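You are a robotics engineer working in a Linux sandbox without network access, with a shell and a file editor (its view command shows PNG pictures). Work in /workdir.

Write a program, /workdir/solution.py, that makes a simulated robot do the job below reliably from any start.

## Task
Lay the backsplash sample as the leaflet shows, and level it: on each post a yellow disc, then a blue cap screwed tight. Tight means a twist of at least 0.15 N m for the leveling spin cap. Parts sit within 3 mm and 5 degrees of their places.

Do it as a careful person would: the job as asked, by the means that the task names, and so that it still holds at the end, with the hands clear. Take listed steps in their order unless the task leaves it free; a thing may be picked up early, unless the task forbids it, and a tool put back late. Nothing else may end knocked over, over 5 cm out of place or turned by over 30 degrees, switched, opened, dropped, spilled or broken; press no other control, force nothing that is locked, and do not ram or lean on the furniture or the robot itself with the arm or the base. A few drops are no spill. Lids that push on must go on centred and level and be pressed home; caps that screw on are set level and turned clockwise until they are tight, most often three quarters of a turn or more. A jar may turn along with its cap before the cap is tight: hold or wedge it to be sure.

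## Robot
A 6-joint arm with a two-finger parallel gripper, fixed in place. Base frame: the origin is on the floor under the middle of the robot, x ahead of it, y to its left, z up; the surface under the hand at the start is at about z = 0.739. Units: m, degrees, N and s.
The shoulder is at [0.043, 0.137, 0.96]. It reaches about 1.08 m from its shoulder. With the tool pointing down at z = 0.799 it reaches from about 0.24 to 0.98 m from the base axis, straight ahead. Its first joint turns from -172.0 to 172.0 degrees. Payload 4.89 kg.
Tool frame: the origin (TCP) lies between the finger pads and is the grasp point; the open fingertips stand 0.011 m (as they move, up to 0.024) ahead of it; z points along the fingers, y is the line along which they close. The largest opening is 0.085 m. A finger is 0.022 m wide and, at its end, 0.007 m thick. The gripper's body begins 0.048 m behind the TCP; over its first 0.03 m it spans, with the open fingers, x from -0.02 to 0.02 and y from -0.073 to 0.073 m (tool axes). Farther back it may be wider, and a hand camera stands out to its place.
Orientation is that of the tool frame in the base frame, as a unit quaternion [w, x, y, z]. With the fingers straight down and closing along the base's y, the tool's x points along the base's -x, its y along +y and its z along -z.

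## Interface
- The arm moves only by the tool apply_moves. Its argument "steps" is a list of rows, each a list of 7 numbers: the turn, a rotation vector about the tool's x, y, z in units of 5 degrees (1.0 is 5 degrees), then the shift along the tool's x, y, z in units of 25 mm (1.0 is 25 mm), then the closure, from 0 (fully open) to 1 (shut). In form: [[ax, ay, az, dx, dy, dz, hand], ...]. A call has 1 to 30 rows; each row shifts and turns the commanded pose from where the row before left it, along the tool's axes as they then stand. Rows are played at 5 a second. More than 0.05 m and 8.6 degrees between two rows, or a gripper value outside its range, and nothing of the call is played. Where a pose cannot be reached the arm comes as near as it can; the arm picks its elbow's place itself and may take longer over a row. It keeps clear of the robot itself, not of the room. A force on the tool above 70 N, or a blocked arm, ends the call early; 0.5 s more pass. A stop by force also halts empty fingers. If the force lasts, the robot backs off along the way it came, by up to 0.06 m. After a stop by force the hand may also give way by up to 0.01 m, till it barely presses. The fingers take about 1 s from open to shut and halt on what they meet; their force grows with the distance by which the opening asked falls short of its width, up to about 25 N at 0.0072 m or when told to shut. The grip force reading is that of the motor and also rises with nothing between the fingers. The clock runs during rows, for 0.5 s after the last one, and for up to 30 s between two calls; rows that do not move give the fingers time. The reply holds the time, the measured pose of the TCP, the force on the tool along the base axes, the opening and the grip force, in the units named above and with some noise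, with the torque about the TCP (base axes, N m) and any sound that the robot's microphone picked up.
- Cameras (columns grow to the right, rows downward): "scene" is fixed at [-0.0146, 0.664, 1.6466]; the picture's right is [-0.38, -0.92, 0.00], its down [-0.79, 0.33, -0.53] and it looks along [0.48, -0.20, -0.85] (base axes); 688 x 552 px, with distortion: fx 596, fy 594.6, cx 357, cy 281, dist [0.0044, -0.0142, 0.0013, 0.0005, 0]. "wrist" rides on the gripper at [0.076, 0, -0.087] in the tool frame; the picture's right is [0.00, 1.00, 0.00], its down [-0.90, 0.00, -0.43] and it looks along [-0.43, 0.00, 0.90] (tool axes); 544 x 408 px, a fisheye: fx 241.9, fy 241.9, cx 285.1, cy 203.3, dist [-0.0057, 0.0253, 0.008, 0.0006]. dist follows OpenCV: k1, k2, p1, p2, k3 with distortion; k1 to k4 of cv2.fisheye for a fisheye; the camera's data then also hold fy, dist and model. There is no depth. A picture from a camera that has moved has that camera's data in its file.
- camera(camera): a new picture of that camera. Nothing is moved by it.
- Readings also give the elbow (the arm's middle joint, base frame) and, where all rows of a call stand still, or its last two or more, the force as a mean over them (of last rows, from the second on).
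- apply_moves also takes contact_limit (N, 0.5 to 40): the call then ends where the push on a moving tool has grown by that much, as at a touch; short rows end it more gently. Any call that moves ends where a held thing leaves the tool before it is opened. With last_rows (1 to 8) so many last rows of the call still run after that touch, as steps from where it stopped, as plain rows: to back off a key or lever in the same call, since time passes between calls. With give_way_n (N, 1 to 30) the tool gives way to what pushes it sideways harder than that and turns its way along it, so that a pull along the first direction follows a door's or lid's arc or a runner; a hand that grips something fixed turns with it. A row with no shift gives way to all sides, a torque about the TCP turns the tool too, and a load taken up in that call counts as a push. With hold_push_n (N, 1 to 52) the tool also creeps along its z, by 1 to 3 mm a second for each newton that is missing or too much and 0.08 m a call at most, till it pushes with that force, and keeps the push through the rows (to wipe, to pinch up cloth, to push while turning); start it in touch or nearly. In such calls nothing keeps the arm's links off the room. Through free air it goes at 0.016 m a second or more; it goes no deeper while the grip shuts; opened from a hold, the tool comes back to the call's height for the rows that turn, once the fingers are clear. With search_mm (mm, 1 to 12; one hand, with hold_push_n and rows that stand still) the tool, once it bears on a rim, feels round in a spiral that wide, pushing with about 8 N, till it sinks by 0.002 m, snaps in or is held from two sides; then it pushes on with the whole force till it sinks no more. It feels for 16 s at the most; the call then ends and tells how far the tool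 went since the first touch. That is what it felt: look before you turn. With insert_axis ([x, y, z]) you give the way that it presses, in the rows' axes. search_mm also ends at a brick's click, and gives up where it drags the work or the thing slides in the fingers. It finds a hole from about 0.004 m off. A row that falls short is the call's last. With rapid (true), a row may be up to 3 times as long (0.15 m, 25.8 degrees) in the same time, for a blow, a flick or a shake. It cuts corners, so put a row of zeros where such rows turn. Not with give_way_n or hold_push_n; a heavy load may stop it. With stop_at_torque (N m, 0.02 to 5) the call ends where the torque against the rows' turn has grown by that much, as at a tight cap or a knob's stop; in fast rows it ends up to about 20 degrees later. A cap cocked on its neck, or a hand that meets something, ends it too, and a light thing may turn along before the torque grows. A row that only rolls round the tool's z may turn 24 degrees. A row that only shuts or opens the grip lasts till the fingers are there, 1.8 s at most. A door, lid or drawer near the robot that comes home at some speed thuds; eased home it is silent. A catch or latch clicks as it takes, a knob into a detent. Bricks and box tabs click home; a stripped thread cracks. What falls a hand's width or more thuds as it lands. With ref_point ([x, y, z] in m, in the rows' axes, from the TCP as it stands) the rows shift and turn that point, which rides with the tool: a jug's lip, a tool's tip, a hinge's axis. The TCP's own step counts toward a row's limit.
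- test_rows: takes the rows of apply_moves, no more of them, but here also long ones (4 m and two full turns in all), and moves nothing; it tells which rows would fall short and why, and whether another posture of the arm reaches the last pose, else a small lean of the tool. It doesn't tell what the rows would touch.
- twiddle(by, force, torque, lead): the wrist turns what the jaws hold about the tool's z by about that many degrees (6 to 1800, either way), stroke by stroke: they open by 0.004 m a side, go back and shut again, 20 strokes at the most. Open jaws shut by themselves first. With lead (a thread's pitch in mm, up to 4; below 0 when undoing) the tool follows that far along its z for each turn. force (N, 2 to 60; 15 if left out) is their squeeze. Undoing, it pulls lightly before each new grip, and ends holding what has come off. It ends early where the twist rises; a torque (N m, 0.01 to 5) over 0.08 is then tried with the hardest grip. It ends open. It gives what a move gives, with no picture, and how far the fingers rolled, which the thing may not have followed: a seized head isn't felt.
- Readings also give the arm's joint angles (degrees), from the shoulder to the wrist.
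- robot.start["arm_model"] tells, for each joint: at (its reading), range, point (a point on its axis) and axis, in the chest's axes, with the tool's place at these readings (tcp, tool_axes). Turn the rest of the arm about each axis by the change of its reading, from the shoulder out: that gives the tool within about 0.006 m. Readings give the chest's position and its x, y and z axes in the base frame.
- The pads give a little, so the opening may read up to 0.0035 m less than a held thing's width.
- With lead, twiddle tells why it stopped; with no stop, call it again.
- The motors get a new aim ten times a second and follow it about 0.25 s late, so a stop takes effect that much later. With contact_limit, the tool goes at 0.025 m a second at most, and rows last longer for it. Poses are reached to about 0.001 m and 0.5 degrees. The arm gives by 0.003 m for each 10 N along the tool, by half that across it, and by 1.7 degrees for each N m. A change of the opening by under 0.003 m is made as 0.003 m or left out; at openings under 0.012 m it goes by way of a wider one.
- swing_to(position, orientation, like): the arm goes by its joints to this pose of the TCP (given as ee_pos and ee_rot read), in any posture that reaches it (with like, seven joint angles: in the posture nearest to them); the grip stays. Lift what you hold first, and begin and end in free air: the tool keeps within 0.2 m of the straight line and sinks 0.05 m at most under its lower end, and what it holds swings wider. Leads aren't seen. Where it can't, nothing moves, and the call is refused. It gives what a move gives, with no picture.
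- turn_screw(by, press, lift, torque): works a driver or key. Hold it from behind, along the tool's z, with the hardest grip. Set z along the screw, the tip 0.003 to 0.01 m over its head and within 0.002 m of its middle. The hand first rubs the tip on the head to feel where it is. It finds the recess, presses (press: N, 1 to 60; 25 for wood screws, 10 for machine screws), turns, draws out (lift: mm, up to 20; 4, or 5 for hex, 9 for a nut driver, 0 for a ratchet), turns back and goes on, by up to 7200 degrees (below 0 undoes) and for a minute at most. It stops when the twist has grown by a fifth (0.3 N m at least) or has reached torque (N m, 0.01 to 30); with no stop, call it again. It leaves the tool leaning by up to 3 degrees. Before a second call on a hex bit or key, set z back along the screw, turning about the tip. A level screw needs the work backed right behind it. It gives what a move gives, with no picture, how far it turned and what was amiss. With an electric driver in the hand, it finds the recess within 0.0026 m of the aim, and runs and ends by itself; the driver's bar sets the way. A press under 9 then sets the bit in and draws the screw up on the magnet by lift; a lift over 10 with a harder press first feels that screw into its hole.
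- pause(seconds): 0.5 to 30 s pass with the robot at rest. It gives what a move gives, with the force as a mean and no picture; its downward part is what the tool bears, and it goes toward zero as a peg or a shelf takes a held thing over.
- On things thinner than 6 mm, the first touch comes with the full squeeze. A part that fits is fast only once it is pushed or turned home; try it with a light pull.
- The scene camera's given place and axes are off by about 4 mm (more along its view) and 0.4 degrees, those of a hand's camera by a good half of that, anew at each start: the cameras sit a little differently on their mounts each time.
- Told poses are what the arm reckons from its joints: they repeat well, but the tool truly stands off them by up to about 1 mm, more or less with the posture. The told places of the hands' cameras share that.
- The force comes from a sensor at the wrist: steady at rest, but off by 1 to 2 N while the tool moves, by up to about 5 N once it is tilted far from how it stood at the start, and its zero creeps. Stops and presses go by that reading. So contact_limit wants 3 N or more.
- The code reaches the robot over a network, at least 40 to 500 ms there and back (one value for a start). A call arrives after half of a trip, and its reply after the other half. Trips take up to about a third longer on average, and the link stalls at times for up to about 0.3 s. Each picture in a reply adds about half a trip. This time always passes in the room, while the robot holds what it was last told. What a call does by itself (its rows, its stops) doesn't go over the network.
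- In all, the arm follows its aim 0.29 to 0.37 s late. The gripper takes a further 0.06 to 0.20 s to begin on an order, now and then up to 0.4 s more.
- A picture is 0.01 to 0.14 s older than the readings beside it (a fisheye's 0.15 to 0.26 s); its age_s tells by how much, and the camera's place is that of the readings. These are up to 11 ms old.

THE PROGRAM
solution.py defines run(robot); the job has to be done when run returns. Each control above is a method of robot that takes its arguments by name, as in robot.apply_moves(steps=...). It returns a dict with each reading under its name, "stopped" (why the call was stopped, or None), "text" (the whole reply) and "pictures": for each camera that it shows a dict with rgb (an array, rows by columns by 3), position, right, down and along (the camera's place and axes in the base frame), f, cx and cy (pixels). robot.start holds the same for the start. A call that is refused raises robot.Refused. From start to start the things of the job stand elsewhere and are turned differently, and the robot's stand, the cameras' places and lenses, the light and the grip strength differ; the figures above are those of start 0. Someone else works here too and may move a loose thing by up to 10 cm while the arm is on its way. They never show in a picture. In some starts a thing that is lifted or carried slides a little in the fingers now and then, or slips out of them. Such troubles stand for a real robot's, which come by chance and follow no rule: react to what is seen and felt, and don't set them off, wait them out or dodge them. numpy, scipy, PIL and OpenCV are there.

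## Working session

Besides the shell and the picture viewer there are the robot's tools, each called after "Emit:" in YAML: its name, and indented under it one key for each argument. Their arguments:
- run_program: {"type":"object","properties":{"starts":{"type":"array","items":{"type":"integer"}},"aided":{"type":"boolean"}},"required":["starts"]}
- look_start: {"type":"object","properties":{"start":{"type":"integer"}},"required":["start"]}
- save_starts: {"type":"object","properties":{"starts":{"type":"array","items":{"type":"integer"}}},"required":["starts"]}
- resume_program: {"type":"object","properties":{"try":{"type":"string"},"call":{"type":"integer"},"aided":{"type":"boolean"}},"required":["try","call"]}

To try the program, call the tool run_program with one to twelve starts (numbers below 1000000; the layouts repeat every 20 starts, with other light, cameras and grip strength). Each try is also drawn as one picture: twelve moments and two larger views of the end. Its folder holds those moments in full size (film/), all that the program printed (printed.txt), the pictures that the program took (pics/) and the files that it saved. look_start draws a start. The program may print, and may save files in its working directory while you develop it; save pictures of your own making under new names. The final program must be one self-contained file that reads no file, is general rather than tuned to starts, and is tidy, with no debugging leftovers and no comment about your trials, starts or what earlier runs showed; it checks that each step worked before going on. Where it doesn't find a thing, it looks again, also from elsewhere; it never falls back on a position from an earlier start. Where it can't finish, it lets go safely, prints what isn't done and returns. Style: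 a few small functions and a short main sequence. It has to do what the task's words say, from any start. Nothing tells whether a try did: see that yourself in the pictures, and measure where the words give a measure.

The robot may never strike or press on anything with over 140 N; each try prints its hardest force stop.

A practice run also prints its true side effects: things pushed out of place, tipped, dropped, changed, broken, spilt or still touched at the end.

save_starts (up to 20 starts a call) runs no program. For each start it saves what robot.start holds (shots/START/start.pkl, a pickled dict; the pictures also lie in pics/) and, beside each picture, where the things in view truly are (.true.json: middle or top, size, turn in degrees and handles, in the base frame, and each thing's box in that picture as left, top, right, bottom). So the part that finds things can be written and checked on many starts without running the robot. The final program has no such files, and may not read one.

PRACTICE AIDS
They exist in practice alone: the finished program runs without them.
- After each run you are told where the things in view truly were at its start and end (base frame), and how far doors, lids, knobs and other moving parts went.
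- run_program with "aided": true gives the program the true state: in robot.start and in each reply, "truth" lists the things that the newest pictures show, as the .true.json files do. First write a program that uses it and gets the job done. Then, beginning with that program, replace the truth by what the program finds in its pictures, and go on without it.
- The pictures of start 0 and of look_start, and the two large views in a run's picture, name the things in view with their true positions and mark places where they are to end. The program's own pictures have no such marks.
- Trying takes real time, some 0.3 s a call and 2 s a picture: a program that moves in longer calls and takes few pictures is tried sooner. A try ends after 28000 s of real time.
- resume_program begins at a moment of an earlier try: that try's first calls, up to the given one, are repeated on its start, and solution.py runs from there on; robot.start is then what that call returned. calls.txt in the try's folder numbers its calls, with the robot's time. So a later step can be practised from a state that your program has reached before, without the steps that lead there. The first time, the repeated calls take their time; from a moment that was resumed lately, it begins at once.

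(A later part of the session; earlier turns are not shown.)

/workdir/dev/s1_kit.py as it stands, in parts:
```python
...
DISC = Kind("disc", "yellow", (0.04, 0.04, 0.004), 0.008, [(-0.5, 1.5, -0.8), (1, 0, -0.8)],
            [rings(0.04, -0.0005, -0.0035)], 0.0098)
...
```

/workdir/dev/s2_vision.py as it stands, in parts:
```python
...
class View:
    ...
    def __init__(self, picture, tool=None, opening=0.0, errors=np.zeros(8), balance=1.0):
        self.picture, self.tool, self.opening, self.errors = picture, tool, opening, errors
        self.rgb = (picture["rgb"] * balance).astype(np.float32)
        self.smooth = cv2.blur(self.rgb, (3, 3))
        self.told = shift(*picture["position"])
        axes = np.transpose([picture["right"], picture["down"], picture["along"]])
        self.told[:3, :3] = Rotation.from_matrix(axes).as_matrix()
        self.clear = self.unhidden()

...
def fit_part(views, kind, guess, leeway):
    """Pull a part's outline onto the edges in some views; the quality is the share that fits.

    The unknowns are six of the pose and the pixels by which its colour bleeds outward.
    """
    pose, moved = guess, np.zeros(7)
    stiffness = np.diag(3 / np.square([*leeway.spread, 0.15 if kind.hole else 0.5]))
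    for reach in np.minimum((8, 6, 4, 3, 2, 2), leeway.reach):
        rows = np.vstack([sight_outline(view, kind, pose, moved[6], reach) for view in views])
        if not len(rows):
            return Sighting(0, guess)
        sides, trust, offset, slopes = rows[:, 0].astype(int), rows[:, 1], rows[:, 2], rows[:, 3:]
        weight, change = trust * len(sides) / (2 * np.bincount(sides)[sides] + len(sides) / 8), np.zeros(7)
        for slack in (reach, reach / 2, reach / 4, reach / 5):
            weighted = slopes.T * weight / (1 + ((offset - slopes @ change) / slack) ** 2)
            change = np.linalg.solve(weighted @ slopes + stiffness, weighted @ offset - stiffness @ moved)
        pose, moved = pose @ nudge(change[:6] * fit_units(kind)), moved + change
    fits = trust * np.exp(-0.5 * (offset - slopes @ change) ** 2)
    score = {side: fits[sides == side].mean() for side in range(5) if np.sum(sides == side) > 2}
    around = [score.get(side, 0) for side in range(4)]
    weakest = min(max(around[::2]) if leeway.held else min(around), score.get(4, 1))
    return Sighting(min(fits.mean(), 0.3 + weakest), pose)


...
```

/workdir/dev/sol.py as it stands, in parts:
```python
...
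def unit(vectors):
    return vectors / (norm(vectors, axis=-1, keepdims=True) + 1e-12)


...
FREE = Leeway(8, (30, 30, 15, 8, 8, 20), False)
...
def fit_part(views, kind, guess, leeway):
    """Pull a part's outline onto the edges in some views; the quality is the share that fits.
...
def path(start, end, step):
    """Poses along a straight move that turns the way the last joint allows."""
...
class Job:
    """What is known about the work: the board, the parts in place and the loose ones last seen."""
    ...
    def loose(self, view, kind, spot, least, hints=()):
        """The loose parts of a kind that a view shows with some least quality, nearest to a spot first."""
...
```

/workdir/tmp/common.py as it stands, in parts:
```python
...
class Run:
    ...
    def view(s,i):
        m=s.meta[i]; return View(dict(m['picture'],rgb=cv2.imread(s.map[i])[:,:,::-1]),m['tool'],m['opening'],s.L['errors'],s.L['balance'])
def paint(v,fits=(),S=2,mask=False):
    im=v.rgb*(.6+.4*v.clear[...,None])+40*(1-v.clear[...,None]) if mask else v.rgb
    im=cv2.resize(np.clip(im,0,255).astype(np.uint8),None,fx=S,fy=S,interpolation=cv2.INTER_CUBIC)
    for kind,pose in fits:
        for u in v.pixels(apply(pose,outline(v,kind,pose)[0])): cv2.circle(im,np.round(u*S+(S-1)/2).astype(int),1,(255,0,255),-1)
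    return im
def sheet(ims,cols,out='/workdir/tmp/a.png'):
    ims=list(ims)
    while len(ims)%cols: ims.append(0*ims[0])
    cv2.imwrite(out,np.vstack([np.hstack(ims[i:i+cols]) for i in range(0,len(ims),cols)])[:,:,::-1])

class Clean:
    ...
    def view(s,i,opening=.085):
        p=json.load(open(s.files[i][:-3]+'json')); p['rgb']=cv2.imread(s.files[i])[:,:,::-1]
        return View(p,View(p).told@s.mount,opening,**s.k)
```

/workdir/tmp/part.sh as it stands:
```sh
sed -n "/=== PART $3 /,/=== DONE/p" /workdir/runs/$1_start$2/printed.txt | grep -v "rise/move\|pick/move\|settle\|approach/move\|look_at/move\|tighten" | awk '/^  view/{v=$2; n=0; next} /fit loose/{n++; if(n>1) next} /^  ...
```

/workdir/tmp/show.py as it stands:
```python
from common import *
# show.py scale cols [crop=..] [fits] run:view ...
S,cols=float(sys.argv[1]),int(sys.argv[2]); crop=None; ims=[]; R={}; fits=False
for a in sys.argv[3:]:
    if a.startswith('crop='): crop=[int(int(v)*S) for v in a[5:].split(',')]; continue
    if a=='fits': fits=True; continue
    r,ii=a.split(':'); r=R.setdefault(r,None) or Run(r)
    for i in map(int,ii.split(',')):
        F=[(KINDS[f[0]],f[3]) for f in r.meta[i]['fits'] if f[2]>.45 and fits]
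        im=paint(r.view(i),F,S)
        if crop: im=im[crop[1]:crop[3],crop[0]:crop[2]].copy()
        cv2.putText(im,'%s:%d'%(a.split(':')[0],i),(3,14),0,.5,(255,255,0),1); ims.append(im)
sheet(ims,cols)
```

```bash
cd /workdir && cat dev/s4_job.py
```

```text
# ---------------------------------------------------------------- finding the board

def glimpse_board(arm):
    """A view from above the board and its pose there, led by either camera."""
    table = shift(0.45, 0, SHOULDER[2] - 0.195)
    height = arm.pose[2, 3] - table[2, 3]
    for way in (0, 45, -45, 90, -90):
        scene = View(arm.robot.camera(camera="scene")["pictures"]["scene"])
        for source in (scene, arm.look()):
            score, rough = match_board(source, table, 0.75)
            above = [rough @ turn(z=a) @ shift(0.02, 0, 0.2) @ DOWN for a in (0, 180)]
            above = max(above, key=lambda tool: posture(tool)[1])
            if score < 0.2 or not reachable(above):
                continue
            arm.move(above)
            view = arm.look()
            rough = match_board(view, rough @ shift(z=RIB_TOP), 0.28)[1]
            flipped = rough @ shift(y=-0.023) @ turn(z=180)
            found = max((fit_board([view], pose) for pose in (rough, flipped)), key=lambda f: f.quality)
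            if found.quality > 0.5:
                return view, found.pose
        arm.move(viewpoint(turn(z=way) @ table, height))
    raise Trouble("the board is not to be seen")


def measure_board(arm):
    """The board's exact pose; views from all round also calibrate the hand camera."""
    view, board = glimpse_board(arm)
    views = [view]
    for x, y, spin, lean in ((0.09, 0, 0, 0), (0.03, 0, 0, 25), (-0.03, 0, 0, 0), (-0.05, 0.04, 90, 0),
                             (0.05, -0.02, 90, -28), (-0.05, 0, 180, 0)):
        arm.move(board @ shift(x, y, 0.085) @ turn(z=spin) @ DOWN @ turn(y=lean))
        arm.robot.pause(seconds=0.5)
        views.append(arm.look())
    found = fit_board(views, board)
    if found.quality < 0.5:
        raise Trouble("the views of the board disagree")
    arm.errors, arm.balance = view.errors, white_balance(view, found.pose)
    return found.pose


# ---------------------------------------------------------------- finding the parts

CLEAR = 0.082  # height of the TCP over the board at which fingers and parts clear the posts
LEAFLET_FOOT = 0.225  # the leaflet's stand rises beyond this y of the board
LOOKOUTS = [(-0.33, 0.02), (0.35, 0), (0, 0), (-0.17, 0.1), (0.17, 0.1), (-0.38, 0.16), (0.38, 0.18),
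            (0.38, -0.15), (0.12, -0.2), (-0.12, -0.2), (-0.35, -0.13), (-0.5, 0), (0.52, 0)]


class Job:
    """What is known about the work: the board, the parts in place and the loose ones last seen."""

    def __init__(self, arm, board):
        self.arm, self.board = arm, board
        self.placed, self.leads = [], {kind.name: [] for kind in KINDS}
        self.rests = [board @ shift(x, -0.23) for x in (0.22, -0.02)]  # on the table, the freer one first
        for x, y in LOOKOUTS[:2]:
            spot = board @ shift(x, y)
            view = self.look_at(spot)
            for kind in KINDS:
                self.leads[kind.name] += self.loose(view, kind, spot, 0.75)

    def height(self, pose):
        return pose[2, 3] - self.board[2, 3]

    def clear_out(self):
        self.arm.rise(self.board[2, 3] + CLEAR)

    def look_at(self, spot):
        """A view from above a spot, with the hand open and well off the leaflet."""
        x, y = (inv(self.board) @ spot)[:2, 3]
        self.clear_out()
        self.arm.spread(WIDEST)
        self.arm.move(viewpoint(self.board @ shift(x, min(y, LEAFLET_FOOT - 0.03)), 0.17))
        return self.arm.look()

    def may_be_loose(self, kind, pose):
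        x, y, z = (inv(self.board) @ pose)[:3, 3]
        return (abs(x) < 0.65 and -0.42 < y < LEAFLET_FOOT + np.clip(abs(x - 0.02) - 0.22, 0.01, 0.12)
                and -0.035 < z < 0.065
                and all(apart(pose, place) > 0.012 for other, place in self.placed if other is kind))

    def sunken(self, kind, pose):
        """Whether a pose would put a part well into the board or the table."""
        x, y, z = apply(inv(self.board) @ pose, np.vstack(kind.solids)).T
        return np.any(z < np.where((np.abs(x) < 0.15) & (np.abs(y) < 0.09), -0.012, -0.042))

    def loose(self, view, kind, spot, least, hints=()):
        """The loose parts of a kind that a view shows with some least quality, nearest to a spot first."""
        level = shift(*spot[:2, 3], self.board[2, 3] + 0.003)
        guesses = [pose for pose in likely_poses(view, kind, level)
                   if self.may_be_loose(kind, pose) and apart(pose, view.pose) < 1.4 * self.height(view.pose)]
        parts = []
        for guess in [*hints, *guesses[:12]]:
            if all(apart(guess, part) > 0.015 for part in parts):
                quality, pose = fit_loose(view, kind, guess)
                new = all(apart(pose, part) > 0.015 for part in parts)
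                if quality > least and new and self.may_be_loose(kind, pose) and not self.sunken(kind, pose):
                    parts.append(pose)
        if kind is LINER:
            feet = [hint @ UPTURNED for hint in hints if tilt(hint) > 135]
            parts += [foot @ UPTURNED for foot in self.loose(view, FOOT, spot, least + 0.1, feet)]
        return sorted(parts, key=lambda part: apart(part, spot))

    def search(self, kind, place, failed, attempt):
        """Look for a part that is not among the leads: near its place, under the hand, or else all round."""
        def fresh(view, spot, least):
            return [part for part in self.loose(view, kind, spot, least)
                    if all(apart(part, lead) > 0.018 for lead in leads)
                    and sum(apart(part, tool) < 0.05 for tool in failed) < (4 if leads else 12)]

        leads, anew = self.leads[kind.name], turn(z=137 * attempt)
        hand = shift(*self.arm.pose[:3, 3])
        nearby = [hand @ anew @ shift(x) for x in (0, -0.08, 0.08)]
        nearby.insert(3 if attempt % 3 else 0, place @ anew @ shift(0.03))
        all_round = [self.board @ shift(x, y) @ anew @ shift(0.03) for x, y in LOOKOUTS]
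        for spots in [nearby] if leads else [nearby, all_round]:
            looks = []
            for spot in spots:
                looks.append((self.look_at(spot), spot))
                if parts := fresh(*looks[-1], 0.7):
                    return parts
            for look in looks:
                if parts := [part for part in fresh(*look, 0.55) if not leads or apart(part, self.board) < 0.17]:
                    return parts[:1]
        return []


# ---------------------------------------------------------------- taking parts up

def hover_over(tool):
    return shift(z=0.03) @ tool @ shift(z=-0.02)


def lowest_tip(tool, opening):
    corners = product((-0.011, 0.011), (-opening / 2 - 0.007, opening / 2 + 0.007), [fingertips(opening)])
    return apply(tool, np.array(list(corners)))[:, 2].min()


def as_held(kind, part, tool):
    """A part's pose in the tool's frame once the pads have squared and centred it."""
    x, y, _ = (inv(part) @ tool)[:3, 1]
    spin = np.degrees(np.arctan2(-x, y))
    part = part @ turn(z=spin if kind.hole else 180 * np.round(spin / 180))
    face, (_, width, _) = upper_face(kind, part)
    held, pads = inv(tool) @ part, shift(z=fingertips(width) - kind.bite / 2)
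    held = pads @ turn(x=-np.degrees(np.arcsin((held @ face)[1, 2]))) @ inv(pads) @ held
    return shift(y=-(held @ face)[1, 3]) @ held


def choose_grasp(job, kind, part, others, failed):
    """The most upright tool pose on a part that is in reach, relative to the part."""
    face, (_, width, height) = upper_face(kind, part)
    bite, rolls = kind.bite, range(-28, 29, 4)
    if kind is LINER and tilt(part) > 135 and any(apart(part, rest) < 0.06 for rest in job.rests):
        bite, rolls = 0.007, [-17]  # pinched askew, so that the hand can roll it off its back
    angles = np.array(list(product(range(0, 360, 15 if kind.hole else 180), range(-180, 180, 4), rolls)))
    grasps = np.tile(np.eye(4), (len(angles), 1, 1))
    grasps[:, :3, :3] = Rotation.from_euler("ZYX", angles + [0, 180, 0], degrees=True).as_matrix()
    pivot = min(bite, height) / 2 + 0.001
    along = 0 if kind.hole else kind.size[0] * (0, 0, 0.14, -0.14, 0.27, -0.27)[len(failed) % 6]
    grasps = face @ shift(along, 0, -pivot) @ grasps @ shift(z=bite - pivot - fingertips(width))
    tools = part @ grasps
    camera_up, fingers_askew = np.degrees(np.arcsin(np.clip(tools[:, 2, :2].T, -1, 1)))
    lean = np.degrees(np.arccos(np.clip(-tools[:, 2, 2], -1, 1)))
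    usable = (reachable(tools, 0.004) & reachable(hover_over(tools), 0.004)
              & (lean < 50) & (camera_up > -22))
    _, last, stretch = posture(hover_over(tools))
    cost = (np.abs(angles[:, 1]) + 3 * np.abs(angles[:, 2]) + 0.6 * lean + np.abs(fingers_askew)
            + 0.02 * np.abs(last - 30) + 500 * np.maximum(0.2 - stretch, 0))
    for other in others if kind.hole else []:
        x, y, _ = np.abs((inv(tools) @ other)[:, :3, 3].T)
        cost += 1500 * np.clip(np.minimum(0.035 - x, width / 2 + 0.05 - y), 0, 0.02)
    for tool in failed:
        cost += 15 * (tools[:, :3, 1] @ tool[:3, 1]) ** 8
    if not usable.any():
        raise Trouble(f"a {kind.name} lies out of reach")
    return grasps[np.argmin(np.where(usable, cost, np.inf))]


def second_look(arm, view, kind, part):
    """A part's pose from one more view; a single one leaves its height, slope and way up in doubt."""
    arm.move(shift(*-0.05 * unit(arm.aim[:2, 3] - SHOULDER[:2]), 0.02) @ arm.aim)
    views, best = [view, arm.look()], Sighting(0.51, part)
    flange = shift(*(part @ shift(z=-0.02))[:3, 3])
    either_way = [flange @ turn(y=way) @ shift(z=0.02) for way in (0, 180) if kind is CAP]
    for guess, leeway in product([part] + either_way, (FLAT, FREE)):
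        found = fit_part(views, kind, guess, leeway)
        best = found if found.quality > best.quality + 0.04 else best
    return best.pose


def approach(job, kind, failed, wary):
    """Hover over a loose part until a close look confirms it; returns it and the tool's pose on it."""
    arm, leads = job.arm, job.leads[kind.name]
    if not leads:
        raise Trouble(f"no loose {kind.name} is to be seen")
    part, others = leads.pop(0), leads
    hover = None
    for _ in range(6):
        tool = part @ choose_grasp(job, kind, part, others, [t for t in failed if apart(t, part) < 0.06])
        if hover is not None and norm((hover - hover_over(tool))[:3, 3]) < (0.015 if wary else 0.008):
            return part, tool
        hover = hover_over(tool)
        job.clear_out()
        arm.spread(max(kind.size[1] + 0.014, 0.046))
        arm.move(within_reach(shift(z=max(0, CLEAR - job.height(hover))) @ hover), hover)
        view = arm.look()
        parts = job.loose(view, kind, part, 0.6, hints=[part])
        if not parts:
            break
        part, *others = parts
        if wary := wary or tilt(part) > 1:
            part = second_look(arm, view, kind, part)
    failed.append(tool)
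    raise Trouble(f"a {kind.name} is not where it was seen")


def work_free(arm, kind, tool):
    """Shove a tile to either side with the fingertips on its top, to make room for the fingers."""
    arm.move(tool @ shift(z=-0.025), step=0.01)
    arm.grip(kind.size[1] - 0.02)
    if arm.feel(tool):
        for y, z in ((0, 0.0015), (0.012, 0), (-0.024, 0), (0.012, 0)):
            arm.feel(arm.aim @ shift(0, y, z), force=12)


def pick(job, kind, part, tool):
    """Take up a loose part, and note in the arm how it is held."""
    arm = job.arm
    _, (_, width, height) = upper_face(kind, part)
    arm.spread(width + (0.018 if kind is CAP else 0.012))
    arm.move(hover_over(tool))
    arm.settle(tool @ shift(z=-kind.bite - 0.006), within=0.0007)
    swing = shift(z=fingertips(width) - fingertips(arm.opening))
    if arm.feel(tool @ swing, step=0.004):
        planned, tool = tool, arm.pose @ inv(swing) @ shift(z=-0.0004)
        if norm((tool - planned)[:3, 3]) > kind.bite - min(height / 3, 0.005):
            if not kind.hole:
                work_free(arm, kind, planned)
            raise Trouble(f"something is in the fingers' way at a {kind.name}")
    arm.move(tool)
    arm.grip(0)
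    if not -0.004 < arm.opening - width < (0.011 if kind is CAP else 0.003):
        arm.grip(width + 0.015)
        raise Trouble(f"the fingers missed a {kind.name}")
    arm.held = as_held(kind, part, arm.pose)
    job.rests.sort(key=lambda rest: apart(rest, part) > 0.08)
    job.clear_out()
    look_in_hand(arm, kind)


def look_in_hand(arm, kind):
    """See where a held part sits in the fingers now; it may have slid or swung."""
    view, grip = arm.look(), shift(z=fingertips(arm.opening) - 0.004)
    found = best_fit(view, kind, [arm.pose @ arm.held], STILL)
    if found.quality < 0.8:
        slips = [shift(), shift(z=0.005)] + [slip for sign in (1, -1) for slip in (
            shift(x=sign * 0.007), turn(y=sign * 12), shift(x=sign * 0.015), turn(y=sign * 28))]
        slid = best_fit(view, kind, [arm.pose @ grip @ slip @ inv(grip) @ arm.held for slip in slips], SLID)
        found = slid if slid.quality > found.quality + 0.1 else found
    if found.quality < 0.4:
        raise Trouble(f"the {kind.name} is not in the fingers as it should be")
    arm.held = inv(arm.pose) @ found.pose


def set_aside(job, kind):
    """Stand a held part on the table before the board; a toppled liner is rolled onto its next face."""
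    arm = job.arm
    face, _ = upper_face(kind, DOWN @ arm.held)
    x, _, z = (arm.held @ face)[:3, 2]
    roll = 0 if tilt(face) < 45 else -51 if arm.held[1, 2] > 0.7 else 51
    lean = DOWN @ turn(x=roll) @ turn(y=np.clip(np.degrees(np.arctan2(x, -z)), -25, 45))
    spins = (90, 270) if roll else (0, 180)
    tool = max((job.rests[0] @ shift(z=CLEAR) @ turn(z=spin) @ lean for spin in spins),
               key=lambda tool: reachable(tool, 0.01) * posture(tool)[2])
    job.clear_out()
    arm.move(shift(z=0.02) @ tool)
    body = np.vstack(kind.solids) if kind.hole else slab(*kind.size)
    drop = min(apply(tool @ arm.held, body)[:, 2].min(), lowest_tip(tool, arm.opening)) - job.board[2, 3]
    arm.move(shift(z=-drop) @ tool)
    arm.feel(shift(z=-drop - 0.04) @ tool, force=4 if roll else 5)
    job.rests.reverse()
    if roll:  # the liner leans on the lower finger, which is drawn out level from under it
        arm.release(0.004, arm.pose)
        arm.move(shift(*-0.04 * tool[:2, 2], 0.002) @ arm.aim, step=0.003)
    else:
        arm.release(0.02, shift(z=0.001) @ arm.pose)
        arm.move(arm.aim @ shift(z=-0.03), step=0.01)


# ---------------------------------------------------------------- putting parts in place

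def lay_tile(job, kind, place, sidestep):
    """Lower a tile past the posts and let it go just over its pocket's floor."""
    arm = job.arm
    pivot = shift(*(place - job.board)[:3, 3]) @ job.board
    for _ in range(3):
        beside = pivot @ sidestep @ inv(pivot) @ place @ inv(arm.held)
        arm.move(shift(z=max(POST_TOP + 0.008, CLEAR - job.height(beside))) @ beside)
        touched = arm.feel(shift(z=0.019) @ beside, step=0.004)
        if not touched:
            look_in_hand(arm, kind)
            tool = place @ inv(arm.held)
            lift = max(0.001, job.board[2, 3] + TILE_TOP + 0.0003 - lowest_tip(tool, arm.opening))
            arm.settle(shift(z=kind.size[2] + 0.003) @ tool, step=0.003)
            arm.feel(shift(z=lift) @ tool)
            if (arm.pose - tool)[2, 3] < lift + 0.003:
                arm.release(0.007)
                return place
        job.clear_out()
        look_in_hand(arm, kind)
    raise Trouble(f"a {kind.name} would not go into its pocket")


def press_tile(job, kind, part, place):
    """Feel that a tile lies on the floor; one that rides on a rib is dragged home and rubbed about."""
    arm = job.arm
    opening = kind.size[1] - 0.02
    home = place @ DOWN @ shift(z=-fingertips(opening))
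    start = shift(*(part - place)[:3, 3]) @ home @ turn(z=-skew(part, place))
    arm.rise(start[2, 3] + 0.016)
    arm.spread(opening)
    arm.move(shift(z=(arm.aim - start)[2, 3]) @ start, shift(z=0.016) @ start)
    for radius in (0.001, 0.0025, None):
        arm.feel(shift(z=(home - arm.aim)[2, 3] - 0.003) @ arm.aim)
        proud = (arm.pose - home)[2, 3]
        if abs(proud) < 0.0014:
            return
        if not radius or not 0 < proud < 0.016:
            raise Trouble(f"a {kind.name} does not lie flat in its pocket")
        pressed = shift(z=proud - 0.0015) @ home
        circle = [pressed @ shift(*point) for point in rings(2 * radius, 0)[::4]]
        arm.feel(shift(z=-0.0015) @ arm.pose, pressed, *circle, pressed, force=15)
        arm.move(shift(z=0.005) @ pressed)


def thread(job, kind, place):
    """Slip a disc or a cap over its post, as far down as it goes; returns where it was let go."""
    arm = job.arm
    over = POST_TOP - job.height(place) + kind.size[2]
    tool = place @ inv(arm.held)
    arm.move(shift(z=max(over + 0.012, CLEAR - job.height(tool))) @ tool)
    for dx, dy in ((0, 0), (0, 0), (0.0015, 0), (-0.0015, 0), (0, 0.001), (0, -0.001)):
        look_in_hand(arm, kind)
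        tool = place @ shift(dx, dy) @ inv(arm.held)
        lift = max(0.001, job.board[2, 3] + TILE_TOP + 0.001 - lowest_tip(tool, arm.opening))
        arm.settle(shift(z=over + 0.004) @ tool)
        arm.feel(shift(z=lift) @ tool, force=5)
        if (arm.pose - tool)[2, 3] < over - 0.007:
            part = arm.pose @ arm.held
            arm.release(0.01)
            return part
        arm.rise(tool[2, 3] + over + 0.012)
    raise Trouble(f"a {kind.name} would not go over its post")


def check_disc(job, place):
    """See that a disc lies round its post."""
    job.clear_out()
    quality, disc = best_fit(job.arm.look(), DISC, [place], FLAT)
    if quality < 0.25 or apart(disc, place) > 0.006:
        raise Trouble("a disc is not on its post")


def tighten(job, cap, place):
    """Screw a cap down its post in long strokes, and end in small steps that measure the twist."""
    arm = job.arm
    home = place @ DOWN @ shift(z=CAP.bite - fingertips(CAP.size[1]))
    proud, seated = (cap - place)[2, 3], False
    for _ in range(9):
        arm.roll([(-166 - posture(arm.pose)[1]) / 15] * 15)
        arm.settle(shift(z=proud) @ home @ turn(z=-166 - posture(home)[1]))
        arm.grip(0)
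        if abs(arm.opening - CAP.size[1]) > 0.004:
            break
        if proud > 0.005 and not seated:
            seated = arm.roll([23.9, 23.9, 7] * 6, THREAD_PITCH, stop_at_torque=0.12)
        else:
            seated = any(arm.roll([5] * 30, THREAD_PITCH, stop_at_torque=0.1) for _ in range(2))
        tight = seated and any(not arm.roll([2, 0, 0]) and arm.reading["ft_torque"][2] >= TIGHT
                               for _ in range(12))
        proud = (arm.pose - home)[2, 3]
        if tight and proud > 0.004:
            break
        arm.release(0.011)
        if tight:
            return
    arm.grip(0.045)
    raise Trouble("a cap would not screw down")


# ---------------------------------------------------------------- the job

def bring(job, kind, place, sidestep, failed, wary):
    """Take a loose part to its place, unless one has fallen there; returns where it lies."""
    part, tool = approach(job, kind, failed, wary)
    failed.append(tool)
    there = apart(part, place) < 0.005 if kind.hole else apart(part, place) < 0.015 and abs(skew(part, place)) < 9
    if there and tilt(part) < 15 and len(failed) % 3:
        return part
    pick(job, kind, part, tool)
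    failed.pop()
    if tilt(job.arm.held @ DOWN) > (20 if kind is DISC else 6):
        raise Trouble(f"a {kind.name} needs a straighter grip")
    return thread(job, kind, place) if kind.hole else lay_tile(job, kind, place, sidestep)


def fit(job, kind, place, sidestep):
    """Get one part into its place, starting over when something goes wrong."""
    failed, leads = [], job.leads[kind.name]
    leads.sort(key=lambda lead: apart(lead, place))
    for attempt in range(18):
        try:
            if attempt or not leads:
                leads[:0] = sorted(job.search(kind, place, failed, attempt), key=lambda lead: apart(lead, place))
            part = bring(job, kind, place, sidestep, failed, wary=attempt > 0)
            if kind is CAP:
                tighten(job, part, place)
            elif kind is DISC:
                check_disc(job, place)
            else:
                press_tile(job, kind, part, place)
            job.placed.append((kind, place))
            return
        except Trouble as trouble:
            print(f"Trying again: {trouble}")
            empty_hand(job, kind)
    raise Trouble(f"a {kind.name} could not be put in its place")


def empty_hand(job, kind):
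    """Put down whatever is still in the fingers."""
    for _ in range(3):
        if job.arm.held is not None:
            with suppress(Trouble):
                set_aside(job, kind)
    if job.arm.held is not None:
        job.arm.feel(shift(z=-0.15) @ job.arm.pose)
        job.arm.release(0.01)


def run(robot):
    arm, job = Arm(robot), None
    try:
        job = Job(arm, measure_board(arm))
        for kind, place, sidestep in LEAFLET:
            fit(job, kind, job.board @ place, sidestep)
        print("The sample is laid and its caps are tight.")
    except (Trouble, robot.Refused) as trouble:
        left = [kind.name for kind, _, _ in LEAFLET[len(job.placed) if job else 0:]]
        print(f"Stopped: {trouble}. Not in place: {', '.join(left)}.")
    with suppress(Trouble, robot.Refused):
        arm.release(0.01)
        arm.rise(arm.pose[2, 3] + 0.15)
```

```bash
cd /workdir && sh tmp/part.sh 022 41 12 | cut -c1-200 | head -120
```

```text
=== PART 12 disc [114.8 15. 14. ] call 369
 GRASP rel 12 lean 15 [ 18.05 -28.01 0.79]
v86 loose q=0.93 disc at [-38.8 15.5 11.8] tilt 0.0 ERR [-0.4 0.2 -0.7] truetilt 0
Trying again: a disc is not where it was seen
v88 loose q=0.46 disc at [ -4.9 227.9 -20.7] tilt 39.1
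v90 loose q=0.72 disc at [-98.9 214. -3.4] tilt 28.8
 TRUTH [-405, 158, -2]/0/0 FOUND [-99, 215, -2]/28
 GRASP rel 12 lean 17 [31.34 -9.6 0.78]
Trying again: a disc is not where it was seen
v92 loose q=0.93 disc at [-408.8 158. -4. ] tilt 0.0 ERR [-3.6 0.4 -2.5] truetilt 0
v93 loose q=0.94 disc at [-407.6 158.1 -3.4] tilt 0.0 ERR [-2.4 0.5 -1.9] truetilt 0
v94 loose q=0.82 disc at [-408.3 158. -3.2] tilt 0.0 ERR [-3.1 0.4 -1.7] truetilt 0
v95 loose q=0.65 disc at [-66.6 217. -5.3] tilt 28.8
 TRUTH [-405, 158, -2]/0/0 FOUND 
 GRASP rel 12 lean 21 [20.16 7.79 0.79]
Trying again: a disc is not where it was seen
v97 loose q=0.60 disc at [-149.2 222.5 -11.5] tilt 29.9
v99 loose q=0.47 disc at [-174.9 223.3 -9.5] tilt 37.9
v100 loose q=0.47 disc at [ -1.1 225.3 -11.5] tilt 38.7
 TRUTH [-405, 158, -2]/0/0 FOUND 
 GRASP rel 12 lean 16 [ 23.52 -17.78 0.77]
Trying again: a disc is not where it was seen
v103 loose q=0.49 disc at [ -8.6 226. -14.3] tilt 38.7
v104 loose q=0.46 disc at [-152.7 223.6 -12.7] tilt 33.5
v105 loose q=0.70 disc at [-74.8 213.8 -3.1] tilt 29.1
 TRUTH [-405, 158, -2]/0/0 FOUND [137, 201, 13]/29
 GRASP rel 16 lean 14 [ 16.08 -39.5 0.79]
Trying again: a disc is not where it was seen
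v107 loose q=0.46 disc at [-129.2 225.5 -15.6] tilt 38.3
v110 loose q=0.67 disc at [-108.8 216.9 -3.9] tilt 31.8
 TRUTH [-405, 158, -2]/0/0 FOUND 
 GRASP rel 20 lean 8 [ 13.08 -17.91 0.79]
v111 loose q=0.47 disc at [-25.3 223.8 -8.7] tilt 37.4
Trying again: a disc is not where it was seen
v112 loose q=0.73 disc at [-127.8 214.5 -2.9] tilt 30.5
 TRUTH [-405, 158, -2]/0/0 FOUND [-128, 216, -1]/30
 GRASP rel 16 lean 15 [33.21 -7.64 0.77]
Trying again: a disc is not where it was seen
v114 loose q=0.92 disc at [-408.2 157.8 -3.7] tilt 0.0 ERR [-3. 0.2 -2.2] truetilt 0
v115 loose q=0.95 disc at [-407.9 157.8 -3.8] tilt 0.0 ERR [-2.7 0.2 -2.3] truetilt 0
v116 loose q=0.57 disc at [-431.5 71.9 1.5] tilt 0.0
v117 loose q=0.47 disc at [464.2 49.5 -25.1] tilt 0.0
 TRUTH [-405, 158, -2]/0/0 FOUND [6, 217, -3]/29
 GRASP rel 16 lean 14 [25.22 -0.61 0.78]
Trying again: a disc is not where it was seen
v120 loose q=0.46 disc at [-114.4 226.3 -14.7] tilt 39.9
v122 loose q=0.62 disc at [-134.1 213.2 0.5] tilt 35.0
 TRUTH [-405, 158, -2]/0/0 FOUND 
 GRASP rel 0 lean 0 [52.95 22.95 0.71]
v123 loose q=0.89 disc at [-404.6 158.4 -3. ] tilt 0.0 ERR [ 0.6 0.8 -1.5] truetilt 0
 #454 876s approach/second_look/move [-387.1 115.2 82.5] F [-0.4, 0.2, 0.2] op 0.0543 0.0 
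 SECOND disc at [-404.9 157.9 -1.7] tilt 0.0 ERR [ 0.3 0.3 -0.2] truetilt 0
 GRASP rel 0 lean 0 [52.91 22.91 0.71]
 #458 883s pick/pick/feel [-405.2 157.6 13.4] F [-0.8, -0.4, 0.2] op 0.0513 0.0 
 #460 886s pick/pick/grip [-405. 157.6 14.7] F [-0.7, -0.3, 0.3] op 0.0393 28.5 
v125 look_in_hand q=0.87 disc at [-404.9 157.6 65.5] tilt 0.1 ERR [0.3 0. 0. ] truetilt 0
 HELD [ 0.09 -0.34 14.6 ] zaxis [-0.21 0.01] yaw 0.00
 #463 892s bring/thread/move [114.2 14.2 80.7] F [-0.8, 0.1, 0.0] op 0.0393 28.7 
v126 look_in_hand q=0.91 disc at [114.8 15. 64.3] tilt 0.3 ERR [ 0.5 0.5 -0.2] truetilt 0
 HELD [-0.81 -0.7 14.48] zaxis [-0.15 0. ] yaw 0.00
 #466 899s bring/thread/feel [114.6 14.4 33.4] F [-0.4, -0.2, 0.5] op 0.0393 28.7 
 #467 901s thread/release/grip [114.7 14.5 33.4] F [-0.6, 0.0, 0.6] op 0.0492 0.0 
v127 check_disc q=0.93 disc at [114.5 14.7 11.2] tilt 0.0 ERR [ 0.2 0.2 -1.3] truetilt 0
=== DONE disc at [114.8 15. 12. ] tilt 0.0 ERR [ 0.5 0.5 -0.5] truetilt 0
```

```bash
cd /workdir && sh tmp/part.sh 022 39 5 | cut -c1-200 | head -60; cat tmp/t3.py; cat tmp/common.py; cat tmp/ev5.py; cat build.sh
```

```text
=== PART 5 white tile [-76.5 41.5 10. ] call 136
v31 loose q=0.99 white tile at [-277.1 76.9 4.6] tilt 0.0 ERR [ 3.8 -0.2 3.8] truetilt 0 dyaw 0.5
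 TRUTH [-280, -82, 1]/0/0 [-281, 77, 1]/0/0 FOUND [-277, 77, 10]/0 [-277, -82, 9]/0
 GRASP rel 0 lean 0 [ 65.6 104.1 0.6]
Trying again: a white tile is not where it was seen
v33 loose q=1.00 white tile at [-279.8 77.6 1.2] tilt 0.0 ERR [1.1 0.5 0.4] truetilt 0 dyaw 0.5
 TRUTH [-280, -82, 1]/0/0 [-281, 77, 1]/0/0 FOUND [-280, 78, 6]/0
 GRASP rel 0 lean 0 [ 65.8 104.29 0.6 ]
Trying again: a white tile is not where it was seen
v35 loose q=1.00 white tile at [-279.9 77.7 1.1] tilt 0.0 ERR [1. 0.6 0.3] truetilt 0 dyaw 0.5
 TRUTH [-280, -82, 1]/0/0 [-281, 77, 1]/0/0 FOUND [-280, 78, 6]/0
 GRASP rel 0 lean 0 [ 67.46 105.99 0.61]
v36 loose q=0.99 white tile at [-280.3 77.9 1.1] tilt 0.0 ERR [0.6 0.8 0.3] truetilt 0 dyaw 0.5
 #151 252s approach/second_look/move [-278.5 32.2 92. ] F [0.2, 0.4, 0.0] op 0.0642 0.0 
 SECOND white tile at [-280.8 78. 2.3] tilt 0.0 ERR [0.1 0.9 1.5] truetilt 0 dyaw 0.5
 GRASP rel 0 lean 0 [ 67.51 106.02 0.61]
 #155 257s pick/pick/feel [-301.5 78.2 20.1] F [0.3, -0.3, 0.0] op 0.0612 0.1 
 #157 260s pick/pick/grip [-301.3 78.4 22.3] F [-0.4, 0.4, 0.1] op 0.0502 43.0 
v38 look_in_hand q=0.88 white tile at [-281.6 77.6 61.4] tilt 0.0 ERR [-0.7 0.5 1.6] truetilt 0 dyaw 0.3
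 HELD [-19.93 -0.13 15.21] zaxis [0.24 0. ] yaw -0.04
 #160 264s bring/lay_tile/move [-96.3 45.7 82.5] F [-0.5, 0.0, -1.2] op 0.0502 43.2 
 #161 266s bring/lay_tile/feel [-96.4 46. 44. ] F [0.2, 0.2, -1.0] op 0.0502 42.8 
v39 look_in_hand q=0.95 white tile at [-75.4 46. 23.8] tilt 0.1 ERR [0.5 0.1 1. ] truetilt 0 dyaw -0.2
 HELD [-21.02 -0.08 15.2 ] zaxis [ 0.17 -0. ] yaw 0.03
 #164 270s bring/lay_tile/feel [-97.4 41.7 31.7] F [-0.2, 0.6, -0.9] op 0.0502 42.6 
 #165 272s lay_tile/release/grip [-97.4 41.7 31.7] F [-0.1, 0.8, 0.3] op 0.0574 0.0 
 #167 274s fit/press_tile/move [-76.6 41.5 49.1] F [-0.1, 0.2, 0.5] op 0.0304 0.0 
 #168 277s fit/press_tile/feel [-76.6 41.5 33.3] F [0.0, 0.2, 0.9] op 0.0304 0.0 TOUCH
=== DONE white tile at [-76.5 41.5 5. ] tilt 0.0 ERR [0.7 0.4 0.2] truetilt 0 dyaw 0.5
from common import *
import sol
k=getattr(sol,sys.argv[1])
for a in sys.argv[2:]:
    n,i=a.split(':'); r=Run(n); i=int(i); v=r.view(i); b=lambda p:((inv(r.B)@p)[:3,3]*1000).round()
    print(a,[(b(shift(*t['centre'])),t['tilt']) for t in r.meta[i]['truth'] or [] if t['name']==N[k.name]])
    j=Job.__new__(Job); j.board=r.B; j.placed=[]
    for g in [g for g in likely_poses(v,k,shift(*v.tool[:2,3],r.B[2,3]+.003)) if j.may_be_loose(k,g)][:5]:
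        f=fit_part([v],k,g,FLAT); l=fit_loose(v,k,g)
        print('  ',b(g),'%.0f'%skew(g,r.B),'->%.2f'%f.quality,b(f.pose),has_colour(v,k,f.pose),stands_out(v,k,f.pose),'loose %.2f'%l.quality,b(l.pose),'%.0f'%tilt(l.pose))
import sys,time,pickle; sys.path.insert(0,'/workdir/dev')
from sol import *
np.set_printoptions(precision=2, suppress=True, linewidth=220)
def V(l,**k):
    r=l['last']; T=shift(*r['ee_pos']); T[:3,:3]=Rotation.from_quat(np.roll(r['ee_rot'],-1)).as_matrix()
    return View(l['pictures']['wrist'],T,r['opening'],**k)
N={'white tile':'slim white tile','green tile':'slim green tile','half tile':'green half tile','liner':'brown liner tile','disc':'glaze shield disc','cap':'leveling spin cap'}
def calib():
    L=pickle.load(open('runs/003_start0/log.pkl','rb'))
    vs=[V(L[i]) for i in (0,3,6,1,9,12,15)]
    sc,B=match_board(vs[0],shift(.55,.35,.76),.28)
    f=fit_board(vs,fit_board(vs[:1],B).pose)
    return f.pose,dict(errors=vs[0].errors,balance=white_balance(vs[0],f.pose))
import glob,json
KINDS={k.name:k for k in (WHITE,GREEN,HALF,LINER,DISC,CAP)}
class Run:
    def __init__(s,n):
        n=str(n); a,b=(n.split('.')+['*'])[:2]; s.dir=glob.glob('/workdir/runs/%03d_start%s'%(int(a),b))[0]; s.L=pickle.load(open(s.dir+'/log.pkl','rb')); s.B=s.L['board']
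        s.meta=s.L['views']; s.files=sorted(glob.glob(s.dir+'/pics/*_wrist.png'),key=lambda f:int(f.split('/')[-1].split('_')[0]))
        s.pos=np.array([json.load(open(f[:-3]+'json'))['position'] for f in s.files])
        s.map=[]; j=0
        for m in s.meta:
            while norm(s.pos[j]-m['picture']['position'])>1e-6: j+=1
            s.map.append(s.files[j]); j+=1
    def view(s,i):
        m=s.meta[i]; return View(dict(m['picture'],rgb=cv2.imread(s.map[i])[:,:,::-1]),m['tool'],m['opening'],s.L['errors'],s.L['balance'])
def paint(v,fits=(),S=2,mask=False):
    im=v.rgb*(.6+.4*v.clear[...,None])+40*(1-v.clear[...,None]) if mask else v.rgb
    im=cv2.resize(np.clip(im,0,255).astype(np.uint8),None,fx=S,fy=S,interpolation=cv2.INTER_CUBIC)
    for kind,pose in fits:
        for u in v.pixels(apply(pose,outline(v,kind,pose)[0])): cv2.circle(im,np.round(u*S+(S-1)/2).astype(int),1,(255,0,255),-1)
    return im
def sheet(ims,cols,out='/workdir/tmp/a.png'):
    ims=list(ims)
    while len(ims)%cols: ims.append(0*ims[0])
    cv2.imwrite(out,np.vstack([np.hstack(ims[i:i+cols]) for i in range(0,len(ims),cols)])[:,:,::-1])

class Clean:
    """a run without a log"""
    def __init__(s,n):
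        a,b=n.split('.'); s.dir=glob.glob('/workdir/runs/%03d_start%s'%(int(a),b))[0]
        s.files=sorted(glob.glob(s.dir+'/pics/*_wrist.png'),key=lambda f:int(f.split('/')[-1].split('_')[0]))
        v=Run('20.10').view(0); s.mount=inv(v.told)@v.tool; s.k={}
        v=s.view(2); r=match_board(v,shift(*v.tool[:2,3],.765),.28)[1]
        f=max((fit_board([v],p) for p in (r,r@shift(y=-.023)@turn(z=180))),key=lambda f:f.quality)
        vs=[v]+[s.view(i) for i in range(3,9)]; f=fit_board(vs,f.pose); s.B=f.pose; s.k=dict(errors=v.errors,balance=white_balance(v,f.pose)); s.q=f.quality
    def view(s,i,opening=.085):
        p=json.load(open(s.files[i][:-3]+'json')); p['rgb']=cv2.imread(s.files[i])[:,:,::-1]
        return View(p,View(p).told@s.mount,opening,**s.k)
from common import *
import sol,os
from collections import defaultdict
from multiprocessing import Pool
def one(n):
    r=Run(n); out=[]; j=Job.__new__(Job); j.board=r.B; f0=sol.fit_loose; got=[]
    def f(v,k,g): s=f0(v,k,g); got.append(s._replace(pose=s.pose@UPTURNED) if k is FOOT else s); return s
    sol.fit_loose=f
    for i,m in enumerate(r.meta):
        w=m['where'].split('/')[-1]
        if w not in('look_at','approach') or not m['truth'] or (n in('13.1','14.16','14.24') and i>90): continue
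        v=r.view(i)
        for kind in ([KINDS[m['kind']]] if m['kind'] else KINDS.values()):
            if kind.name not in os.environ.get('K',kind.name): continue
            T=[t for t in m['truth'] if t['name']==N[kind.name]]; mid=lambda p:apply(p,np.array([0,0,-kind.size[2]/2]))
            j.placed=[(k,r.B@p) for k,p,_ in LEAFLET[:m.get('done',17)] if 'done' in m or k is kind and any(norm(t['centre']-mid(r.B@p))<.003 for t in T)]
            got.clear(); j.loose(v,kind,v.tool,.7); G=[s for s in got if j.may_be_loose(kind,s.pose)]
            for t in T:
                P=shift(*t['centre'])
                if apart(P,v.tool)<(.04 if w=='approach' else .17) and j.may_be_loose(kind,P) and v.shows(v.pixels(P[None,:3,3]))[0]:
                    out.append((kind.name,'true',w,'%s:%d'%(n,i),max([s.quality for s in G if norm(mid(s.pose)-t['centre'])<.02]+[0]),(inv(r.B)@P)[:3,3]*1000,t['tilt']))
            for s in G:
                if s.quality>.5 and not any(norm(mid(s.pose)-t['centre'])<.035 for t in T): out.append((kind.name,'false',w,'%s:%d'%(n,i),s.quality,(inv(r.B)@s.pose)[:3,3]*1000,tilt(s.pose)))
    sol.fit_loose=f0
    return out
if __name__=='__main__':
    with Pool(2) as p: R=[x for o in p.map(one,sys.argv[1:],1) for x in o]
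    for k in KINDS:
        T=sorted([x for x in R if x[:2]==(k,'true')],key=lambda x:x[4]); F=sorted([x for x in R if x[:2]==(k,'false') and not(k=='cap' and x[4]>.8)],key=lambda x:-x[4])
        if T: print(k,len(T),'mean %.2f'%np.mean([x[4] for x in T]),'low',' '.join('%s=%.2f'%(x[3],x[4]) for x in T[:8] if x[4]<.75),'| false %d'%sum(x[4]>.6 for x in F),' '.join('%s=%.2f@%d,%d,%d/%d'%(x[3],x[4],*x[5],x[6]) for x in F[:3]))
cd /workdir; cat dev/s1_kit.py dev/s2_vision.py dev/s3_arm.py dev/s4_job.py > dev/sol.py
if [ "$1" = clean ]; then cp dev/sol.py solution.py; else cat dev/sol.py dev/debug.py $1 > solution.py; fi
python3 -m py_compile solution.py
```

```bash
cd /workdir && sh build.sh && cd tmp && python3 t3.py WHITE 22.39:32 22.39:34 22.39:36; cd .. && python3 tmp/show.py 1.2 3 22.39:32,34,36
```

```text
22.39:32 [(array([-281.,  -82.,    1.]), 0), (array([ 76., -65.,   5.]), 0), (array([-281.,   77.,    1.]), 0), (array([-77., -65.,   5.]), 0)]
   [-316.  230.    3.] -0 ->0.29 [-319.  226.   14.] True True loose 0.29 [-319.  226.   14.] 0
   [-325.   31.    3.] -84 ->0.18 [-326.   31.   -5.] True True loose 0.18 [-326.   31.   -5.] 0
   [-380.  228.    3.] 3 ->0.30 [-381.  229.    7.] True True loose 0.30 [-381.  229.    7.] 0
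   [-363.  113.    3.] -39 ->0.15 [-366.  114.    5.] False False loose 0.00 [-363.  113.    3.] 0
   [-231.  124.    3.] -87 ->0.31 [-220.  126.   -6.] True False loose 0.00 [-231.  124.    3.] 0
22.39:34 [(array([-281.,  -82.,    1.]), 0), (array([ 76., -65.,   5.]), 0), (array([-281.,   77.,    1.]), 0), (array([-77., -65.,   5.]), 0)]
   [-319.  231.    3.] 3 ->0.26 [-321.  225.   14.] True False loose 0.29 [-327.  218.   23.] 0
   [-381.  228.    3.] 3 ->0.30 [-382.  230.    6.] True True loose 0.30 [-382.  230.    6.] 0
   [-148.   32.    3.] 84 ->0.30 [-140.   27.    6.] True False loose 0.30 [-141.   39.   -7.] 31
   [-308.  258.    3.] -51 ->0.16 [-311.  249.   12.] True False loose 0.00 [-308.  258.    3.] 0
   [-142.   98.    3.] 87 ->0.19 [-150.   88.    5.] True False loose 0.00 [-142.   98.    3.] 0
22.39:36 [(array([-281.,  -82.,    1.]), 0), (array([ 76., -65.,   5.]), 0), (array([-281.,   77.,    1.]), 0), (array([-77., -65.,   5.]), 0)]
   [-278.   78.    3.] -0 ->0.99 [-280.   78.    6.] True True loose 0.99 [-280.   78.    6.] 0
   [-252.   78.    3.] -0 ->0.30 [-255.   78.    7.] True True loose 0.99 [-280.   78.    6.] 0
   [-325.   76.    3.] 3 ->0.30 [-325.   78.    7.] True True loose 0.30 [-325.   78.    7.] 0
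   [-282.  -84.    3.] -0 ->0.30 [-280.  -80.    8.] True True loose 0.30 [-280.  -80.    8.] 0
   [-342.   75.    3.] 3 ->0.34 [-348.   78.    7.] True True loose 0.34 [-348.   78.    7.] 0
```

View /workdir/tmp/a.png

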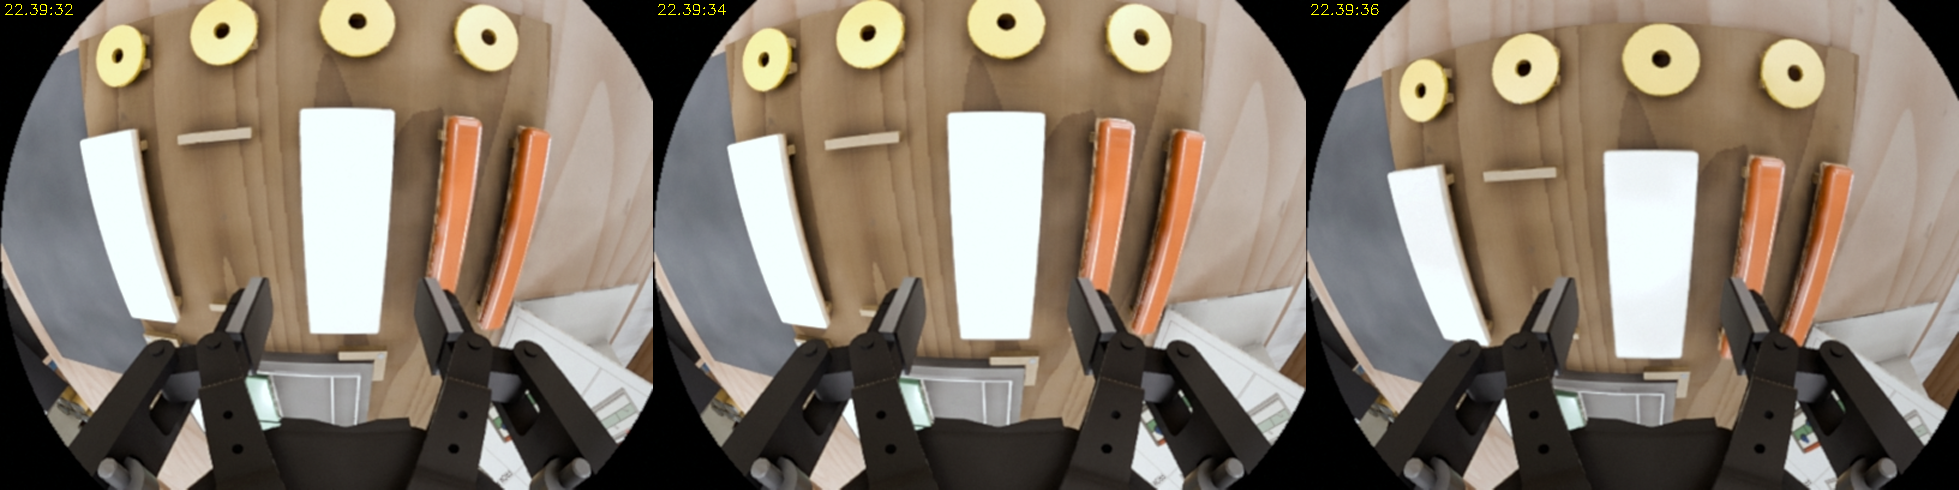

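```bash
cd /workdir && nproc && python3 -c "
import sys; sys.path.insert(0,'tmp')
from common import *
r=Run('22.39'); print(r.L['balance']); v=r.view(32); print(v.rgb[180,290], v.picture['rgb'][180,290])
" && ls runs | grep -E '^02[02]' | tr '\n' ' ' && (cd tmp && time python3 ev5.py 22.41 22.39 > before.txt; cat before.txt)
```

```text
2
[0.96 1.04 1.  ]
[245.34 264.51 255.88] [255 255 255]
020_start10 020_start13 020_start14 020_start15 020_start17 020_start18 022_start31 022_start32 022_start35 022_start36 022_start39 022_start41 white tile 20 mean 0.74 low 22.39:8=0.00 22.39:8=0.00 22.39:9=0.00 22.39:32=0.00 22.39:34=0.00 | false 1 22.39:9=0.63@89,90,-6/32 22.39:8=0.52@-145,228,14/11
green tile 4 mean 0.98 low  | false 2 22.39:9=0.93@280,-82,7/0 22.39:8=0.93@-281,77,7/0
half tile 6 mean 0.98 low  | false 0 
liner 25 mean 0.86 low 22.39:47=0.30 22.39:56=0.67 22.41:41=0.72 22.39:55=0.74 | false 0 22.41:40=0.57@192,23,1/147 22.39:9=0.57@137,206,-19/150 22.41:38=0.56@-343,191,18/5
disc 18 mean 0.95 low  | false 29 22.41:82=0.78@105,200,10/26 22.41:82=0.77@32,200,9/27 22.41:82=0.72@128,204,7/28
cap 27 mean 0.87 low 22.39:115=0.00 22.39:111=0.65 22.39:118=0.66 | false 1 22.41:154=0.63@10,-9,9/26 22.39:8=0.57@-538,-102,-33/108 22.39:117=0.57@13,-15,1/116
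real	1m22.548s
user	2m10.480s
sys	0m2.473s
```

```bash
cd /workdir && python3 - <<'E'
p='dev/s2_vision.py'; s=open(p).read()
E
grep -n 'self.rgb = ' dev/s1_kit.py dev/s2_vision.py; grep -n 'score.get(4, 1)' dev/s[1-4]_[kvaj]*.py
python3 - <<'E'
import re
for p in ('/workdir/dev/s1_kit.py','/workdir/dev/s2_vision.py'):
    s=open(p).read()
    s=s.replace('''self.rgb = (picture["rgb"] * balance).astype(np.float32)''','''self.rgb = np.float32(np.minimum(picture["rgb"] * balance, 255 * np.min(balance)))  # glare stays white''')
    s=s.replace('score.get(4, 1))','score.get(4, kind is not DISC))')
    open(p,'w').write(s)
E
sh build.sh && cd tmp && time python3 ev5.py 22.41 22.39
```

```text
dev/s2_vision.py:11:        self.rgb = (picture["rgb"] * balance).astype(np.float32)
dev/s2_vision.py:272:    weakest = min(max(around[::2]) if leeway.held else min(around), score.get(4, 1))
white tile 20 mean 0.99 low  | false 1 22.39:9=0.63@89,90,-6/32 22.39:8=0.52@-145,228,14/11
green tile 4 mean 0.98 low  | false 0 
half tile 6 mean 0.98 low  | false 0 
liner 25 mean 0.86 low 22.39:47=0.30 22.39:56=0.67 22.41:41=0.72 22.39:55=0.74 | false 0 22.41:40=0.57@192,23,1/147 22.39:9=0.57@137,206,-19/150 22.41:38=0.56@-343,191,18/5
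disc 18 mean 0.95 low  | false 15 22.41:117=0.67@-74,215,-1/30 22.41:122=0.65@121,212,5/33 22.41:112=0.65@156,205,9/29
cap 27 mean 0.87 low 22.39:115=0.00 22.39:111=0.65 22.39:118=0.66 | false 1 22.41:154=0.63@10,-9,9/26 22.39:8=0.57@-538,-102,-33/108 22.39:117=0.57@13,-15,1/116
real	1m27.438s
user	2m17.352s
sys	0m2.543s
```

```bash
cd /workdir && cat > tmp/t9.py <<'E'
from common import *
import sol
r=Run('22.41'); j=Job.__new__(Job); j.board=r.B; j.placed=[]
ims=[]
for i in (117,122,112,82):
    v=r.view(i); P=j.loose(v,DISC,v.tool,.55)
    for p in P:
        eye=(inv(p)@v.pose)[:3,3]
        print(i,((inv(r.B)@p)[:3,3]*1000).round(),'%.2f'%fit_part([v],DISC,p,FREE).quality,'facing %.2f'%abs(unit(eye)[2]))
    ims.append(paint(v,[(DISC,p) for p in P],S=2))
sheet(ims[:2],2)
E
cd tmp && python3 t9.py
```

```text
117 [ 36. -40.  11.] 0.94 facing 0.94
117 [-40.  16.  13.] 0.91 facing 0.82
117 [-120.  -37.   10.] 0.88 facing 0.72
117 [-75. 215.  -1.] 0.30 facing 0.31
122 [154. 209.  10.] 0.30 facing 0.35
122 [102. 214.   3.] 0.53 facing 0.34
122 [ 37. -40.  12.] 0.95 facing 0.96
122 [-38.  16.  15.] 0.97 facing 0.88
122 [-99. 219.  -5.] 0.67 facing 0.35
122 [-119.  -38.   10.] 0.89 facing 0.75
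112 [ 38. -39.  13.] 0.96 facing 0.99
112 [-38.  15.  16.] 0.97 facing 0.90
112 [109. 204.  11.] 0.30 facing 0.31
112 [-116.  -38.   13.] 0.93 facing 0.79
112 [-117.  216.   -2.] 0.30 facing 0.29
112 [-151.  221.   -7.] 0.30 facing 0.29
82 [ 38. -39.  12.] 0.95 facing 0.99
82 [-39.  16.  12.] 0.97 facing 0.91
82 [-116.  -38.   14.] 0.95 facing 0.86
```

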